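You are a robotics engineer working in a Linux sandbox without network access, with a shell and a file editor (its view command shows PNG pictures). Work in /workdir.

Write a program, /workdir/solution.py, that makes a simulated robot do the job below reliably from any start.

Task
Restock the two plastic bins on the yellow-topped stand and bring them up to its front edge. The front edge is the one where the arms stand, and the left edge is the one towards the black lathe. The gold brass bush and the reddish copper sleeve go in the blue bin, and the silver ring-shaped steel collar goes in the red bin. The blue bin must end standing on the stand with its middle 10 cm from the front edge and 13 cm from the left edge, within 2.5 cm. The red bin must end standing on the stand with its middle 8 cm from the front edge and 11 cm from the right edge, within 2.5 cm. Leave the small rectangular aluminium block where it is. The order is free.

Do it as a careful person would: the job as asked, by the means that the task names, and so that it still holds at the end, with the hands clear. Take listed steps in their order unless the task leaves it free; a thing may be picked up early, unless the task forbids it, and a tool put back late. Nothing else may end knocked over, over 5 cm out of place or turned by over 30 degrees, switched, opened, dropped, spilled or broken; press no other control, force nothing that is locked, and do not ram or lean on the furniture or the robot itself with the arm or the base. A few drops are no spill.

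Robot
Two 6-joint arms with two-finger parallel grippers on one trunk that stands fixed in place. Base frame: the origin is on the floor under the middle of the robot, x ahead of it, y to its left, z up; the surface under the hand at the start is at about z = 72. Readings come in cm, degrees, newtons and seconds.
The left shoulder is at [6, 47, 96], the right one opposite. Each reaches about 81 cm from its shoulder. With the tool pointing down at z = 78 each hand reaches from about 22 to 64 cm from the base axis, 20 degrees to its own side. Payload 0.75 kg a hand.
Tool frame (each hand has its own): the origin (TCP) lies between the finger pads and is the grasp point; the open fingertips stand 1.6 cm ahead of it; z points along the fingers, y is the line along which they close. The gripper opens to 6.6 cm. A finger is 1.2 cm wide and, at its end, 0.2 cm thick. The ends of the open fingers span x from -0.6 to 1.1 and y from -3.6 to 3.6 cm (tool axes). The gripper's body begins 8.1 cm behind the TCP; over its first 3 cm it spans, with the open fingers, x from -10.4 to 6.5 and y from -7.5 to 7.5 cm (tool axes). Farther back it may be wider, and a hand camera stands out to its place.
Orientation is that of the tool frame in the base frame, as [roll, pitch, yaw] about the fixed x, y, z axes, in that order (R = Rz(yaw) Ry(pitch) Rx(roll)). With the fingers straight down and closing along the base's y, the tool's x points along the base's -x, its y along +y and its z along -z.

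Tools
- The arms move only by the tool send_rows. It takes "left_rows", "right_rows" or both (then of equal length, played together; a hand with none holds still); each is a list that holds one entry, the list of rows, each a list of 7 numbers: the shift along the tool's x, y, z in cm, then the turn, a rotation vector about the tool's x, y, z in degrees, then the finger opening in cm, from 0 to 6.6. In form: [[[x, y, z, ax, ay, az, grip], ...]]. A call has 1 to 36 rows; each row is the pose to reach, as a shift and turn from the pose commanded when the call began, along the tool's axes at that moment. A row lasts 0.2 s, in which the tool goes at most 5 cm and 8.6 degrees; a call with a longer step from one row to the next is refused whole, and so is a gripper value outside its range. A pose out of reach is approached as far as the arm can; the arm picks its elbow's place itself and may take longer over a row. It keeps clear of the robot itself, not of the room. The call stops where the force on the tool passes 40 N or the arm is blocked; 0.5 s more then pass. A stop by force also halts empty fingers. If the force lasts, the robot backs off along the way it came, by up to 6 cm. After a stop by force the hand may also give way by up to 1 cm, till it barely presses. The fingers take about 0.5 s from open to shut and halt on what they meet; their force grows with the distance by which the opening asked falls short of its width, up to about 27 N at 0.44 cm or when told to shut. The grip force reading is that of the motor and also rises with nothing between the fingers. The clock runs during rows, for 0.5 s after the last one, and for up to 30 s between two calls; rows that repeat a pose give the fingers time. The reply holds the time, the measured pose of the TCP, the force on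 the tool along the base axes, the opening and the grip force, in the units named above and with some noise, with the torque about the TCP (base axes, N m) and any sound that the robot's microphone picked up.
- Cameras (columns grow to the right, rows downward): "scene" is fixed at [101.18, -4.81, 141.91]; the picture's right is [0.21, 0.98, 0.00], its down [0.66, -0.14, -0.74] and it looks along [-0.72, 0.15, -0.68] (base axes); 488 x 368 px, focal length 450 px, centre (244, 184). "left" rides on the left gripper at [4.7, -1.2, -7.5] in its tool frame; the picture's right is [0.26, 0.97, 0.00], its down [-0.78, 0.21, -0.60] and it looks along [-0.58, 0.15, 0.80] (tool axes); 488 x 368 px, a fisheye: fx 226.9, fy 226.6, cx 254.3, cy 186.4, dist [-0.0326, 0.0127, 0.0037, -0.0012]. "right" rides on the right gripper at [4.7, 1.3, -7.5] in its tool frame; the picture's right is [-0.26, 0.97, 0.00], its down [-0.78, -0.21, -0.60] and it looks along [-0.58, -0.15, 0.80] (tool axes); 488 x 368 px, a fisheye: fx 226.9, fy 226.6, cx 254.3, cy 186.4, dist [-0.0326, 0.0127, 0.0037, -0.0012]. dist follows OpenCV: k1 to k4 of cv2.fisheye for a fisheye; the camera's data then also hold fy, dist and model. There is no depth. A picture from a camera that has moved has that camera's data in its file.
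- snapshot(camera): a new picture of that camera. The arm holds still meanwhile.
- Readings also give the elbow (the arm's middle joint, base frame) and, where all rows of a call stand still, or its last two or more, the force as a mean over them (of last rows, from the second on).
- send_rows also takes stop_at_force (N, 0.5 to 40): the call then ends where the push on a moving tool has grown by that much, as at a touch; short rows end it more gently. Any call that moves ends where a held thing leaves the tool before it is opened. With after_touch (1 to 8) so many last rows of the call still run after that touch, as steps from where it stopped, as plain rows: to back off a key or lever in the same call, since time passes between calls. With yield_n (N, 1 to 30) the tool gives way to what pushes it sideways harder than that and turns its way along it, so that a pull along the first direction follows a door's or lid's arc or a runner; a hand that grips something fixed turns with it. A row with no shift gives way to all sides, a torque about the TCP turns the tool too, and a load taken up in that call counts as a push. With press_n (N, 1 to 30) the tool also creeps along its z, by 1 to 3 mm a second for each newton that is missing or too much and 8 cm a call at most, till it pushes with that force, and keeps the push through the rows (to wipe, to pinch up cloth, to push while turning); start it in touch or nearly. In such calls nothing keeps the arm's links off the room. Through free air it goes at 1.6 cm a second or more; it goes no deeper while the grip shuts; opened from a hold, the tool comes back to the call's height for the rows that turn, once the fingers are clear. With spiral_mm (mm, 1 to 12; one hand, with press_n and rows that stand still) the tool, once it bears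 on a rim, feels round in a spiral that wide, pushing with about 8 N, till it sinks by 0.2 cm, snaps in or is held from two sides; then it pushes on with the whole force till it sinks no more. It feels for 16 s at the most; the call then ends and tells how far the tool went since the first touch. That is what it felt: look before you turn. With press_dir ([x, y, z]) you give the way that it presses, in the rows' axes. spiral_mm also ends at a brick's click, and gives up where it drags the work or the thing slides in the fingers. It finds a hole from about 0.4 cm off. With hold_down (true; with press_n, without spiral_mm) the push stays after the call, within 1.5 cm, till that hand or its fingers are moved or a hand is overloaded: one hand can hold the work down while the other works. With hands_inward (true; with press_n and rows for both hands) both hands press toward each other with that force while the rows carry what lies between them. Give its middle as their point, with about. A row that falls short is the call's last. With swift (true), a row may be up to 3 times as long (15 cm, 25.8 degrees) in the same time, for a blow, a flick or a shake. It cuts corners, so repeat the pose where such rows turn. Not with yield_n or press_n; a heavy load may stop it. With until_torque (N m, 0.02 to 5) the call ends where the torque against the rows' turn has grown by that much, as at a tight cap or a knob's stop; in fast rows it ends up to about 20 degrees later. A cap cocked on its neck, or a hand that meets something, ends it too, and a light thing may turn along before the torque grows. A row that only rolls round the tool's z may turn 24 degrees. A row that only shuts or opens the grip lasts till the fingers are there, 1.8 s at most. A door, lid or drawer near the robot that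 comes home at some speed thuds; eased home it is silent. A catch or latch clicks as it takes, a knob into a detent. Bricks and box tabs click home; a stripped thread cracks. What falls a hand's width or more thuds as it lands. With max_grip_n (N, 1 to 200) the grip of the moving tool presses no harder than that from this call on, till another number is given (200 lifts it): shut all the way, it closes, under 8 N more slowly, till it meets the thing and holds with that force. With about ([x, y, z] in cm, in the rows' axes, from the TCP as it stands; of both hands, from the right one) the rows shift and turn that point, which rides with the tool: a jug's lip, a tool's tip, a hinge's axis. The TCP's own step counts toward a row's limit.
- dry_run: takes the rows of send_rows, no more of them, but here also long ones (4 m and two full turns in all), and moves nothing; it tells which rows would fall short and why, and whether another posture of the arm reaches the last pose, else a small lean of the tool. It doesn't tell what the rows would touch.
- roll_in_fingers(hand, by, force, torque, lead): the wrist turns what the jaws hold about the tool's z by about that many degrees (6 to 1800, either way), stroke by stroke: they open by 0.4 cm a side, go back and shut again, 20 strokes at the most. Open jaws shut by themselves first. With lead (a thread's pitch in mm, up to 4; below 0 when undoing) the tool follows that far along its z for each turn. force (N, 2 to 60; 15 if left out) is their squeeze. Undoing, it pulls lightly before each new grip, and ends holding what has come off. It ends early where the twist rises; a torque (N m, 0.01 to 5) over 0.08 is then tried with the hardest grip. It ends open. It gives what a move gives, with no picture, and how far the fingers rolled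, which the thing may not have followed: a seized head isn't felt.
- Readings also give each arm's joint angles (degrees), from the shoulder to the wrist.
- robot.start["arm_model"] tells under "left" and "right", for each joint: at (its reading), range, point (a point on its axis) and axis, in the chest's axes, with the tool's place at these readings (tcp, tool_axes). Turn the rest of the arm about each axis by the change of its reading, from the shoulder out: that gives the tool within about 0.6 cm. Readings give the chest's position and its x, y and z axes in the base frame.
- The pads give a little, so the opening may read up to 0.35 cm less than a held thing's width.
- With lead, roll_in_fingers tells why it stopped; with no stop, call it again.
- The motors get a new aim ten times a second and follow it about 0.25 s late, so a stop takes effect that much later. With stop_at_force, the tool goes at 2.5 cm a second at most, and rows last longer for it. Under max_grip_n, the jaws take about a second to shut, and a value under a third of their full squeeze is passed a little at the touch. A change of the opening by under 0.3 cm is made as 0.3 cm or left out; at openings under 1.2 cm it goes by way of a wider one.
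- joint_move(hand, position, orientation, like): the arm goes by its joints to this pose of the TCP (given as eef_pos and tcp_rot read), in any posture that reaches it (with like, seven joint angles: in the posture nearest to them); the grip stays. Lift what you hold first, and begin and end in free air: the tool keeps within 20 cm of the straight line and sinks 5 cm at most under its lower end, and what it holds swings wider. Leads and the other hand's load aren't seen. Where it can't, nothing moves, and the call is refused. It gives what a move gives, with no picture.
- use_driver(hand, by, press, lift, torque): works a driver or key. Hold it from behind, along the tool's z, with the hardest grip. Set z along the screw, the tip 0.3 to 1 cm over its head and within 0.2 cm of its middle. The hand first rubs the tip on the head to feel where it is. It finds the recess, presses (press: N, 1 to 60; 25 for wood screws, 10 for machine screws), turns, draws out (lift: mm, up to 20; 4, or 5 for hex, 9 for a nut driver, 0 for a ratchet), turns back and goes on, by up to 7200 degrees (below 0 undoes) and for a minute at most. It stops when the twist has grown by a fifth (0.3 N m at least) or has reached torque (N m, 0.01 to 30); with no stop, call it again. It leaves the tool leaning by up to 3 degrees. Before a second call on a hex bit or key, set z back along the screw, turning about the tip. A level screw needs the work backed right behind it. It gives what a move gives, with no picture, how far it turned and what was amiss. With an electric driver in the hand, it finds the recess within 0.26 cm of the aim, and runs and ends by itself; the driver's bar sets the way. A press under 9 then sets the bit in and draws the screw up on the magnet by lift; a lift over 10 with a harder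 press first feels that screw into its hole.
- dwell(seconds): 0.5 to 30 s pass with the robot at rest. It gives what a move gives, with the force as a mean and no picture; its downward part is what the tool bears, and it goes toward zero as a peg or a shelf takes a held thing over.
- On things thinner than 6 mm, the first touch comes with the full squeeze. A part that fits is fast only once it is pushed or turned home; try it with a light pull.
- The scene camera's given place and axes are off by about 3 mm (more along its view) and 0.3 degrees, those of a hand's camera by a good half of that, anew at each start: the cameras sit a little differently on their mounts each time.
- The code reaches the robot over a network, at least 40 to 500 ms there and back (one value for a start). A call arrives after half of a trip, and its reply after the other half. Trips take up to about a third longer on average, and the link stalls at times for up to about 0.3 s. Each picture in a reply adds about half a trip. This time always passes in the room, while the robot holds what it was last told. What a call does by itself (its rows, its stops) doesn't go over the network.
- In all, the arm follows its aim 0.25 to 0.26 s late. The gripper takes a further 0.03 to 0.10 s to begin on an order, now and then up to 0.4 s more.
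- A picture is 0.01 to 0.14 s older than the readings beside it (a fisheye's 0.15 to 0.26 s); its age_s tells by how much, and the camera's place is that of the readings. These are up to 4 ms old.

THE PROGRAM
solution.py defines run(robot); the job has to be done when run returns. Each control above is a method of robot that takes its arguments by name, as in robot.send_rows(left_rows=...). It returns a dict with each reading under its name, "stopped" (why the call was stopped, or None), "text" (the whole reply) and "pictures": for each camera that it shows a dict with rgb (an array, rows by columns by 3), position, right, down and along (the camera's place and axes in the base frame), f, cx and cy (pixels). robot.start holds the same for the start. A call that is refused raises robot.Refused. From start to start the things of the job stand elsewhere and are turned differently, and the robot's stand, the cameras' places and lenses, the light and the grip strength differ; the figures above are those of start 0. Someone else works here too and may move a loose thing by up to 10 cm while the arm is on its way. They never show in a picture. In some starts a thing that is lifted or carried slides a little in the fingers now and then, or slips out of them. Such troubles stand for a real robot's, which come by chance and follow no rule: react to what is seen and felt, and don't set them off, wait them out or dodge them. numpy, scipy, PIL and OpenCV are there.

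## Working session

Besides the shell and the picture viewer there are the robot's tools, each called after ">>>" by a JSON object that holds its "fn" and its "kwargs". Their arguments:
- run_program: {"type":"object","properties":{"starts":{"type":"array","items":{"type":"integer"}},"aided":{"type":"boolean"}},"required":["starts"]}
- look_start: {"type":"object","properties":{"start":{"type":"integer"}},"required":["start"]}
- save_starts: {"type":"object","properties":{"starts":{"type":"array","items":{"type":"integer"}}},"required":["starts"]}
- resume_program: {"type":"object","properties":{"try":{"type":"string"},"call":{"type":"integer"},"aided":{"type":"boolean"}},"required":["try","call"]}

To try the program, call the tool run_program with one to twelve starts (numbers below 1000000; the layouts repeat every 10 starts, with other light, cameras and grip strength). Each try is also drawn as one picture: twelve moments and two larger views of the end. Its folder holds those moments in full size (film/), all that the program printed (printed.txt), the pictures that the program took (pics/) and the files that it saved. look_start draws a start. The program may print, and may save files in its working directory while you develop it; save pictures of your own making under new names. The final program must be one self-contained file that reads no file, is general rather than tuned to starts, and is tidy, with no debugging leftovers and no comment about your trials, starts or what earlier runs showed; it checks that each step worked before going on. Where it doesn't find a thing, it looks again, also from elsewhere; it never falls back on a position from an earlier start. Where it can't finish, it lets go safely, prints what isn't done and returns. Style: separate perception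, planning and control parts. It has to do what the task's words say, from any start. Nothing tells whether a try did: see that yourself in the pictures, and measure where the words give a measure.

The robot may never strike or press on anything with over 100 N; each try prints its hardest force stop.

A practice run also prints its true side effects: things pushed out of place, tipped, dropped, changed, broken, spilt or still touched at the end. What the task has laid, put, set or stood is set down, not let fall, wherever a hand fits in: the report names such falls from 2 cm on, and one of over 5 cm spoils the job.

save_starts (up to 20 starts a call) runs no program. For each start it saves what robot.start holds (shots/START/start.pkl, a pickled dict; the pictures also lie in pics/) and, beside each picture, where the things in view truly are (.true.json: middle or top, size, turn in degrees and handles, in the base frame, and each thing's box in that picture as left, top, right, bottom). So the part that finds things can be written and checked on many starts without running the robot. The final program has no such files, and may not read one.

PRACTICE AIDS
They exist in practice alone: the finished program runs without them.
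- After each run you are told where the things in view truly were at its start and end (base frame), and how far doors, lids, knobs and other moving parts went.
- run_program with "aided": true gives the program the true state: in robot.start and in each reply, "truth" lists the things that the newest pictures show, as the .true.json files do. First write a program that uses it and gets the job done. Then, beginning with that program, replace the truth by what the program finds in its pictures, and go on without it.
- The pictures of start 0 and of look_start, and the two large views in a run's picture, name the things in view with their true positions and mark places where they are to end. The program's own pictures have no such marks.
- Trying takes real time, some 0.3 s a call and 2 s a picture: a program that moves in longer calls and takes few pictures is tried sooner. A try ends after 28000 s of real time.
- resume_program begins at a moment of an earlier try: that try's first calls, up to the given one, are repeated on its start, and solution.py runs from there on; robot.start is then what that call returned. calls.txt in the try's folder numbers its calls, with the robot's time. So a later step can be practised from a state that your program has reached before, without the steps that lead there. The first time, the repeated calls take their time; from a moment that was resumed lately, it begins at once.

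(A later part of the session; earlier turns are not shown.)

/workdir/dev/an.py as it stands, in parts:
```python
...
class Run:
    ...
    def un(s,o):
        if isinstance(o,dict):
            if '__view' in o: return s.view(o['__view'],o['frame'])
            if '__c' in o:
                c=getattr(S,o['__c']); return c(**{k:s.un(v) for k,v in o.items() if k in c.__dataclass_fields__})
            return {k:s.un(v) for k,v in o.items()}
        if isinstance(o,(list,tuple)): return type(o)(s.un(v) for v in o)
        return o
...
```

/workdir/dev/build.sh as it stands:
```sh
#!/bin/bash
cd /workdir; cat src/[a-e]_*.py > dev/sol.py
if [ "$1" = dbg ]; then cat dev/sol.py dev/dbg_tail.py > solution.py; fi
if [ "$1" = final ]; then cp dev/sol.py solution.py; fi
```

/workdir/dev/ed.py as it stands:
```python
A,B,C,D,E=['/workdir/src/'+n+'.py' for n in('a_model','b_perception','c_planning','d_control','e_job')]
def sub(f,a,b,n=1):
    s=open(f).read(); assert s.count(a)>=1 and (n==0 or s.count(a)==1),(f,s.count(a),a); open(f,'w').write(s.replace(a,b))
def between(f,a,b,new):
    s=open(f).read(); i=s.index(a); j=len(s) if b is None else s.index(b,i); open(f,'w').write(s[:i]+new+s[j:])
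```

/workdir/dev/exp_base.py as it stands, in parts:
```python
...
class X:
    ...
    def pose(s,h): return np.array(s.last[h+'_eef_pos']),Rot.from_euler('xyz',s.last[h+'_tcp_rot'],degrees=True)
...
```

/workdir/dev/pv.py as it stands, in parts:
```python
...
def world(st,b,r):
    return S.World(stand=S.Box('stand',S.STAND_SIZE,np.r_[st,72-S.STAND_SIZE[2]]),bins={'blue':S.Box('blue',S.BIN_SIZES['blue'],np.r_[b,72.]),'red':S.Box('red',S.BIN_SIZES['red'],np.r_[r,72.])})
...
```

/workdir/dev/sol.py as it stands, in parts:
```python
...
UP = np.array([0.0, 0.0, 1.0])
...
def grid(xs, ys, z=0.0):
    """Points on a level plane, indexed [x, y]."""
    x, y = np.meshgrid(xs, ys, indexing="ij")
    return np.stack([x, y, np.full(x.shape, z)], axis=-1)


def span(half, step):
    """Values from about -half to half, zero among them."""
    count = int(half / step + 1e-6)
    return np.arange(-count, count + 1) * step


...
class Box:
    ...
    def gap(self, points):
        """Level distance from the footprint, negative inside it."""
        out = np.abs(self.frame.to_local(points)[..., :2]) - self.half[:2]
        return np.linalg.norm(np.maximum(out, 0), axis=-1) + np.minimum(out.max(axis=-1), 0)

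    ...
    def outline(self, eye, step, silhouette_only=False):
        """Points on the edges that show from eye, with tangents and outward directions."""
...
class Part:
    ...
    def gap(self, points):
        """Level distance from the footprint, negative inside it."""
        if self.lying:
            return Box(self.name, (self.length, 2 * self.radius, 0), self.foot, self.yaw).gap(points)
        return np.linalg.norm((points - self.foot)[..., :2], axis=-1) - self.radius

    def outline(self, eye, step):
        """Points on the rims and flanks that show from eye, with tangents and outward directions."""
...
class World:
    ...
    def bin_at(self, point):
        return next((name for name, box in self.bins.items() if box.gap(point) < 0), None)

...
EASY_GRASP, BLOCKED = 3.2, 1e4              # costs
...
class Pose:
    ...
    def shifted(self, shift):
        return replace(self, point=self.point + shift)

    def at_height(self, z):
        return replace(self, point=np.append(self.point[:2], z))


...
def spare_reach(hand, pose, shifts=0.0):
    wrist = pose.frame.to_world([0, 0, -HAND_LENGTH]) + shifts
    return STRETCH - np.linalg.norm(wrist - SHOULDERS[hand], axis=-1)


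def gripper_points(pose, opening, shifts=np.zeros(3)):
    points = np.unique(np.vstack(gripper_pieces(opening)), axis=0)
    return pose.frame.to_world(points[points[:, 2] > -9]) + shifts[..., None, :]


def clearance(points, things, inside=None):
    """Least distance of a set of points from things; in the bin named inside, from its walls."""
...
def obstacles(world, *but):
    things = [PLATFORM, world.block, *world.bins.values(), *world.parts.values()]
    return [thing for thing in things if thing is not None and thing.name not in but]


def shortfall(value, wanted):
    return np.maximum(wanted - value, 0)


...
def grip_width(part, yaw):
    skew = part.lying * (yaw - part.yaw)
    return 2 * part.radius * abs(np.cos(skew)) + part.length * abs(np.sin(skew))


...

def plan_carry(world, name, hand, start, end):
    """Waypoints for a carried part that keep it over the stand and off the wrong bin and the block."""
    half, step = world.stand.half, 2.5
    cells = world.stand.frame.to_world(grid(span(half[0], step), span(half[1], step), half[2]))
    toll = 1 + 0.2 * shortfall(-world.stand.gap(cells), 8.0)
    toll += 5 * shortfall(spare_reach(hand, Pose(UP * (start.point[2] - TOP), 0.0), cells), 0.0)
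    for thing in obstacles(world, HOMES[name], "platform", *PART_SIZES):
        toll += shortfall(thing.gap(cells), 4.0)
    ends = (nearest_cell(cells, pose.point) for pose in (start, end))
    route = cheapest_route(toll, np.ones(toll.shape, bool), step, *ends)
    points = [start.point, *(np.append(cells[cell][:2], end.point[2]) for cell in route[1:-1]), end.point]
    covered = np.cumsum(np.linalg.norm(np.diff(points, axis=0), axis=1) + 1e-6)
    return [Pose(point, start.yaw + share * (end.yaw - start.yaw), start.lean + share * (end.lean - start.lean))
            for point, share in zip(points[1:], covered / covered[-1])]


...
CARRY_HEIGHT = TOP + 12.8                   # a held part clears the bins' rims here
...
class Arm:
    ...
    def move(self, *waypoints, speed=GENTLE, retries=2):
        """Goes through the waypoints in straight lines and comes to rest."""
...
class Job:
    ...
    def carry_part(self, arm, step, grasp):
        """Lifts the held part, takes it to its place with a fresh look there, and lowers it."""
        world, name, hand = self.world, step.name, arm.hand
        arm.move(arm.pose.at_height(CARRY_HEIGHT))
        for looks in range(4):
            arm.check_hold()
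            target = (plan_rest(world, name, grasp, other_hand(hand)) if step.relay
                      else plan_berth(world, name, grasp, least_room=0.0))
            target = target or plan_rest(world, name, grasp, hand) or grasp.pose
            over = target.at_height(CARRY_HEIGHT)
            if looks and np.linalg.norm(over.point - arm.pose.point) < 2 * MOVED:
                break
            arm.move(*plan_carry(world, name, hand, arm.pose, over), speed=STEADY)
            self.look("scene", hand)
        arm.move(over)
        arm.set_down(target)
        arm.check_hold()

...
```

View /workdir/runs/019_start371857/film.png

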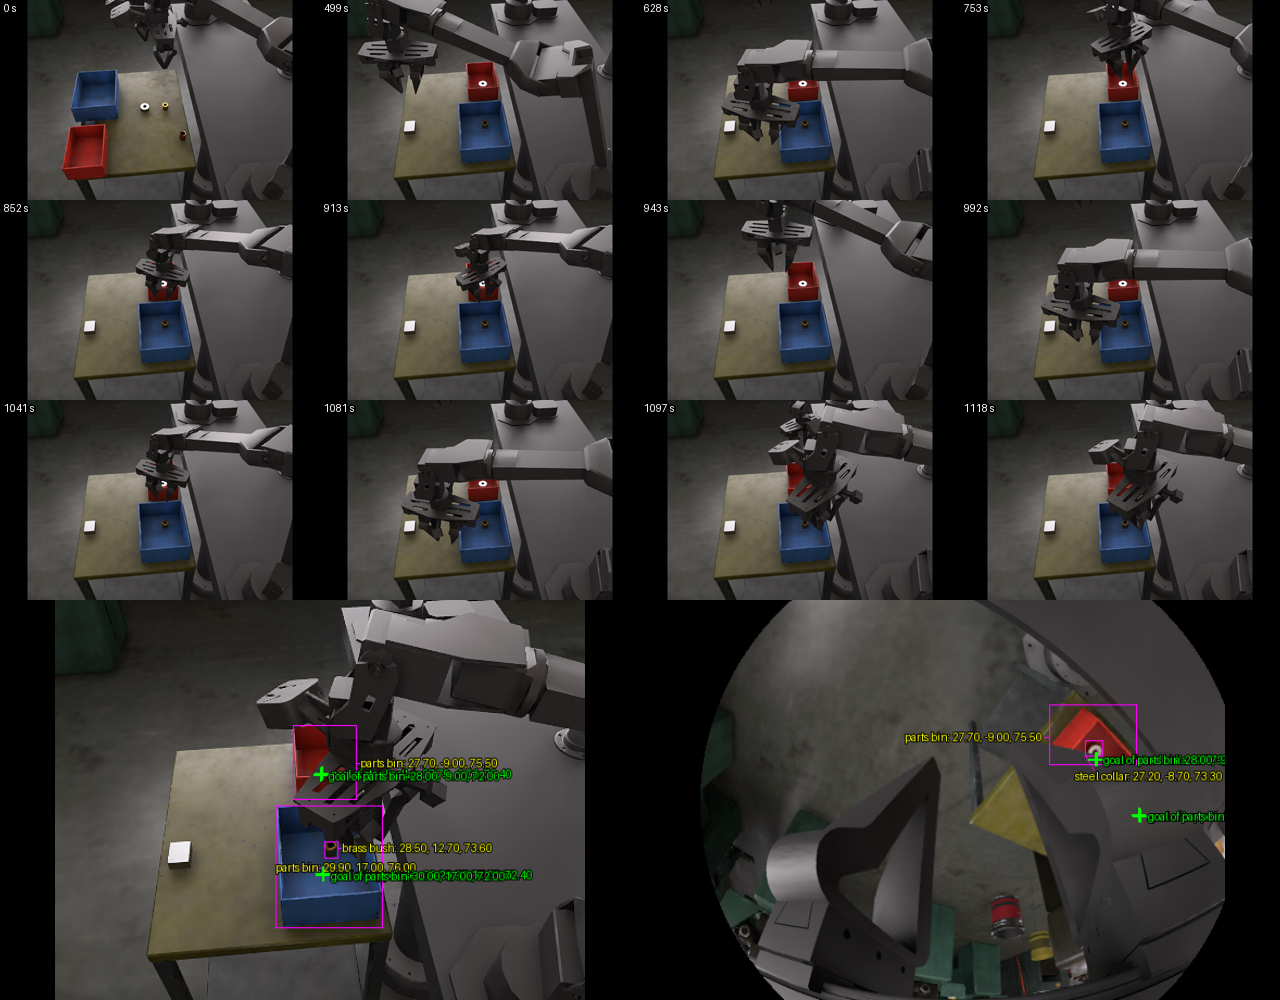

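```bash
cd /workdir/dev; export OMP_NUM_THREADS=1 OPENBLAS_NUM_THREADS=1; python - <<'E'
from ed import *
sub(C,'''def plan_carry(''','''def plan_lift(world, name, hand, pose, height):
    """Waypoints that raise a held part to a height, slanting in from the stand's edge where there is room."""
    part, start = world.parts[name], pose.shifted(UP)
    shifts = grid(span(8, 2), span(8, 2), height - start.point[2]).reshape(-1, 3)
    ways = shifts[:, None] * np.linspace(0.1, 1, 10)[:, None]
    load = np.vstack([gripper_points(start, grip_width(part, pose.yaw)),
                      part.outline(part.foot - 100 * UP, 0.5)[0] + UP])
    room = clearance(load + ways[..., None, :], obstacles(world, name), world.bin_at(part.foot))
    slants = np.linalg.norm(shifts[:, :2], axis=1)
    costs = slants + shortfall(-world.stand.gap(part.foot + shifts), 11.0) ** 2
    for margin in (room, spare_reach(hand, start, ways)):
        costs += BLOCKED * (margin < np.minimum(margin[slants.argmin()], 2.5)).any(axis=1)
    return [start, start.shifted(shifts[costs.argmin()])]


def plan_carry(''')
sub(E,'''        arm.move(arm.pose.at_height(CARRY_HEIGHT))
''','''        arm.move(*plan_lift(world, name, hand, arm.pose, CARRY_HEIGHT))
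''')
E
./build.sh dbg; awk 'length>112' sol.py; cat > /tmp/q.py <<'E'
import sys; sys.path.insert(0,'/workdir/dev')
from an import *
seen=set(); T=0
for d in sorted(glob.glob('/workdir/runs/01[37]*/log.pkl')):
    r=Run(d.split('/')[-2]); o=[]
    for e in r.L:
        if e[0]=='fn' and e[1]=='plan_step' and e[3] and 'name' in e[3]:
            w=r.un(e[2])[0]; st=r.un(e[3]); p=w.parts[st.name]; key=(r.d[-1],st.name,tuple((p.foot[:2]/3).round()))
            if key in seen: continue
            seen.add(key); t=time.time(); a,b=S.plan_lift(w,st.name,st.grasp.hand,st.grasp.pose,S.CARRY_HEIGHT); T=max(T,time.time()-t)
            assert abs(b.point[2]-S.CARRY_HEIGHT)<1e-6
            o.append(f'{st.name[:2]}{"L"*p.lying} {-w.stand.gap(p.foot):.0f}>{-w.stand.gap(p.foot+b.point-a.point):.0f}')
    if o: print(r.d,*o,sep='  ')
print('slowest',T)
E
python /tmp/q.py
```

```text
013_start1100  st 9>11  co 8>10  br 17>17
013_start141  co 5>11  br 12>12  st 18>18
013_start252  br 2>10  co 11>11  st 12>12
013_start363  br 5>11  br 11>11  st 14>14  co 14>14
013_start485  co 2>10  co 3>10  br 8>10  st 7>11
013_start5544  st 10>10  co 12>12  st 6>10  br 3>11  br 19>19  br 18>18  br 10>10
013_start596  br 11>11  brL 9>11  st 6>10  co 12>12
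013_start609  co 9>11  co 16>16  st 3>11  br 3>11
013_start718  st 16>16  st 18>18  co 14>14  br 10>10  brL 16>16
013_start8877  st 16>16  br 7>11  br 11>11  br 11>11  st 16>16  co 3>11
013_start9988  st 13>13  br 10>10
017_start363  brL 7>11  coL 15>15  coL 19>19
017_start37  st 15>15  co 3>7
017_start39  st 4>10
017_start8877  br 3>11
slowest 0.10790109634399414
```

>>> {"fn": "run_program", "kwargs": {"starts": [371857,39,15,252,5544,363], "aided": true}}

```text
start 371857: the program ran to its end; ended at 440 s after 275 calls; force stops 0; side effects: none; picture: runs/020_start371857/film.png
truly, at the start (base frame, cm): brass bush middle [27.5, 3.6, 73.2], turned 10.0 degrees; tray top [53.9, -2.9, 72.4], turned 0.0 degrees; copper sleeve middle [22.9, 18.4, 73.6], turned 143.0 degrees; steel collar middle [35.5, 3.1, 72.9], turned 140.0 degrees; tray top [55.4, 22.6, 72.4], turned 0.0 degrees; parts bin middle [53.9, -2.9, 76.0], turned 0.0 degrees; yellow stand top top [40.0, 5.0, 72.0], turned -90.0 degrees; parts bin middle [55.4, 22.6, 75.5], turned 0.0 degrees; aluminium block middle [56.0, 10.9, 73.0], turned -90.0 degrees
truly, at the end (base frame, cm): brass bush middle [28.2, 14.6, 73.6], turned -4.0 degrees; tray top [29.2, 17.8, 72.4], turned -1.0 degrees; copper sleeve middle [27.4, 22.0, 74.0], turned 88.0 degrees; steel collar middle [27.7, -8.8, 73.3], turned -157.0 degrees; tray top [27.8, -9.1, 72.4], turned -1.0 degrees; parts bin middle [29.2, 17.8, 76.0], turned -1.0 degrees; yellow stand top top [40.0, 5.0, 72.0], turned -90.0 degrees; parts bin middle [27.8, -9.1, 75.5], turned -1.0 degrees
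Looking again: the steel collar isn't where it was seen
Looking again: the blue bin has slid in the fingers
Looking again: the blue bin has slid in the fingers
Both bins are stocked and stand at the front edge.

start 39: the program ran to its end; ended at 318 s after 249 calls; force stops 0; side effects: none; picture: runs/020_start39/film.png
truly, at the start (base frame, cm): brass bush middle [27.8, 27.5, 73.2], turned -135.0 degrees; tray top [47.7, -11.6, 72.4], turned 0.0 degrees; copper sleeve middle [28.8, 11.3, 73.6], turned 177.0 degrees; steel collar middle [23.1, 3.0, 72.9], turned -100.0 degrees; tray top [50.2, 20.9, 72.4], turned 0.0 degrees; parts bin middle [47.7, -11.6, 76.0], turned 0.0 degrees; yellow stand top top [40.0, 5.0, 72.0], turned -90.0 degrees; parts bin middle [50.2, 20.9, 75.5], turned 0.0 degrees; aluminium block middle [56.0, 9.0, 73.0], turned -90.0 degrees
truly, at the end (base frame, cm): brass bush middle [28.0, 20.3, 73.6], turned -90.0 degrees; tray top [29.8, 17.2, 72.4], turned 0.0 degrees; copper sleeve middle [32.8, 18.8, 74.0], turned 127.0 degrees; steel collar middle [27.7, -8.5, 73.3], turned -104.0 degrees; tray top [28.1, -8.8, 72.4], turned 0.0 degrees; parts bin middle [29.8, 17.2, 76.0], turned 0.0 degrees; yellow stand top top [40.0, 5.0, 72.0], turned -90.0 degrees; parts bin middle [28.1, -8.8, 75.5], turned 0.0 degrees
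Both bins are stocked and stand at the front edge.

start 15: the program ran to its end; ended at 302 s after 224 calls; force stops 0; side effects: none; picture: runs/020_start15/film.png
truly, at the start (base frame, cm): brass bush middle [37.8, 5.9, 73.2], turned 27.0 degrees; tray top [57.4, -12.8, 72.4], turned 0.0 degrees; copper sleeve middle [31.9, -4.2, 73.6], turned -80.0 degrees; steel collar middle [39.2, -12.9, 72.9], turned 148.0 degrees; tray top [62.4, 20.3, 72.4], turned 0.0 degrees; parts bin middle [57.4, -12.8, 76.0], turned 0.0 degrees; yellow stand top top [50.0, 5.0, 72.0], turned -90.0 degrees; parts bin middle [62.4, 20.3, 75.5], turned 0.0 degrees; aluminium block middle [66.0, 1.9, 73.0], turned -90.0 degrees
truly, at the end (base frame, cm): brass bush middle [42.9, 16.0, 73.6], turned -10.0 degrees; tray top [39.9, 17.1, 72.4], turned 0.0 degrees; copper sleeve middle [36.9, 14.0, 74.0], turned -139.0 degrees; steel collar middle [37.9, -8.6, 73.3], turned -151.0 degrees; tray top [37.8, -9.3, 72.4], turned 0.0 degrees; parts bin middle [39.9, 17.1, 76.0], turned 0.0 degrees; yellow stand top top [50.0, 5.0, 72.0], turned -90.0 degrees; parts bin middle [37.8, -9.3, 75.5], turned 0.0 degrees
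Both bins are stocked and stand at the front edge.

start 252: the program ran to its end; ended at 327 s after 245 calls; force stops 0; side effects: none; picture: runs/020_start252/film.png
truly, at the start (base frame, cm): brass bush middle [27.5, -1.6, 73.2], turned -146.0 degrees; tray top [56.4, -11.1, 72.4], turned 0.0 degrees; copper sleeve middle [36.4, 3.2, 73.6], turned -113.0 degrees; steel collar middle [43.6, -7.5, 72.9], turned 119.0 degrees; tray top [54.6, 15.0, 72.4], turned 0.0 degrees; parts bin middle [56.4, -11.1, 76.0], turned 0.0 degrees; yellow stand top top [45.0, 5.0, 72.0], turned -90.0 degrees; parts bin middle [54.6, 15.0, 75.5], turned 0.0 degrees; aluminium block middle [61.0, 3.2, 73.0], turned -90.0 degrees
truly, at the end (base frame, cm): brass bush middle [32.1, 13.7, 73.6], turned 154.0 degrees; tray top [35.4, 17.1, 72.4], turned 0.0 degrees; copper sleeve middle [38.5, 14.9, 74.0], turned -149.0 degrees; steel collar middle [34.9, -7.7, 73.3], turned 165.0 degrees; tray top [32.9, -8.9, 72.4], turned 0.0 degrees; parts bin middle [35.4, 17.1, 76.0], turned 0.0 degrees; yellow stand top top [45.0, 5.0, 72.0], turned -90.0 degrees; parts bin middle [32.9, -8.9, 75.5], turned 0.0 degrees
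Looking again: the copper sleeve isn't where it was seen
Both bins are stocked and stand at the front edge.

start 5544: the program ran to its end; ended at 915 s after 673 calls; force stops 0; side effects: bench bush on the floor; picture: runs/020_start5544/film.png
truly, at the start (base frame, cm): brass bush middle [39.2, 27.2, 73.2], turned -110.0 degrees; tray top [62.2, -9.9, 72.4], turned 0.0 degrees; copper sleeve middle [42.4, 5.5, 73.6], turned -138.0 degrees; steel collar middle [39.7, -8.0, 72.9], turned -133.0 degrees; tray top [62.1, 20.6, 72.4], turned 0.0 degrees; parts bin middle [62.2, -9.9, 76.0], turned 0.0 degrees; yellow stand top top [50.0, 5.0, 72.0], turned -90.0 degrees; parts bin middle [62.1, 20.6, 75.5], turned 0.0 degrees; aluminium block middle [62.3, 6.5, 73.0], turned -90.0 degrees
truly, at the end (base frame, cm): brass bush middle [13.3, 60.1, 1.2], turned 117.0 degrees; tray top [40.1, 17.6, 72.4], turned 0.0 degrees; copper sleeve middle [43.4, 15.3, 74.0], turned -176.0 degrees; steel collar middle [38.4, -7.7, 73.3], turned -74.0 degrees; parts bin middle [40.1, 17.6, 76.0], turned 0.0 degrees; yellow stand top top [50.0, 5.0, 72.0], turned -90.0 degrees; parts bin middle [37.7, -8.7, 75.5], turned -1.0 degrees
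Looking again: the left arm was stopped: stopped in row 5 (left hand): the held thing left the tool; the commanded pose is now the measured one
Looking again: the left arm was stopped: stopped in row 10 (left hand): the held thing left the tool; the commanded pose is now the measured one
Looking again: the blue bin has slid in the fingers
Looking again: the brass bush isn't in the blue bin
Looking again: the brass bush isn't in the blue bin
Looking again: the brass bush isn't in the blue bin
Looking again: the brass bush isn't in the blue bin
Looking again: the brass bush isn't in the blue bin
Looking again: the brass bush isn't in the blue bin
Looking again: the brass bush isn't in the blue bin
Looking again: the brass bush isn't in the blue bin
Looking again: the brass bush isn't in the blue bin
Not done: the brass bush isn't in the blue bin.

start 363: the program ran to its end; ended at 294 s after 226 calls; force stops 0; side effects: none; picture: runs/020_start363/film.png
truly, at the start (base frame, cm): brass bush middle [30.0, -5.7, 73.2], turned -92.0 degrees; tray top [48.9, -15.8, 72.4], turned 0.0 degrees; copper sleeve middle [39.0, 5.0, 73.6], turned 5.0 degrees; steel collar middle [38.6, -1.9, 72.9], turned 137.0 degrees; tray top [52.3, 16.4, 72.4], turned 0.0 degrees; parts bin middle [48.9, -15.8, 76.0], turned 0.0 degrees; yellow stand top top [45.0, 0.0, 72.0], turned -90.0 degrees; parts bin middle [52.3, 16.4, 75.5], turned 0.0 degrees; aluminium block middle [58.0, 1.5, 73.0], turned -90.0 degrees
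truly, at the end (base frame, cm): brass bush middle [34.9, 9.7, 73.6], turned -107.0 degrees; tray top [35.0, 11.9, 72.4], turned 1.0 degrees; copper sleeve middle [37.2, 15.8, 74.0], turned -5.0 degrees; steel collar middle [34.3, -14.0, 73.3], turned -162.0 degrees; tray top [33.3, -14.2, 72.4], turned 1.0 degrees; parts bin middle [35.0, 11.9, 76.0], turned 1.0 degrees; yellow stand top top [45.0, 0.0, 72.0], turned -90.0 degrees; parts bin middle [33.3, -14.2, 75.5], turned 1.0 degrees
Both bins are stocked and stand at the front edge.
```

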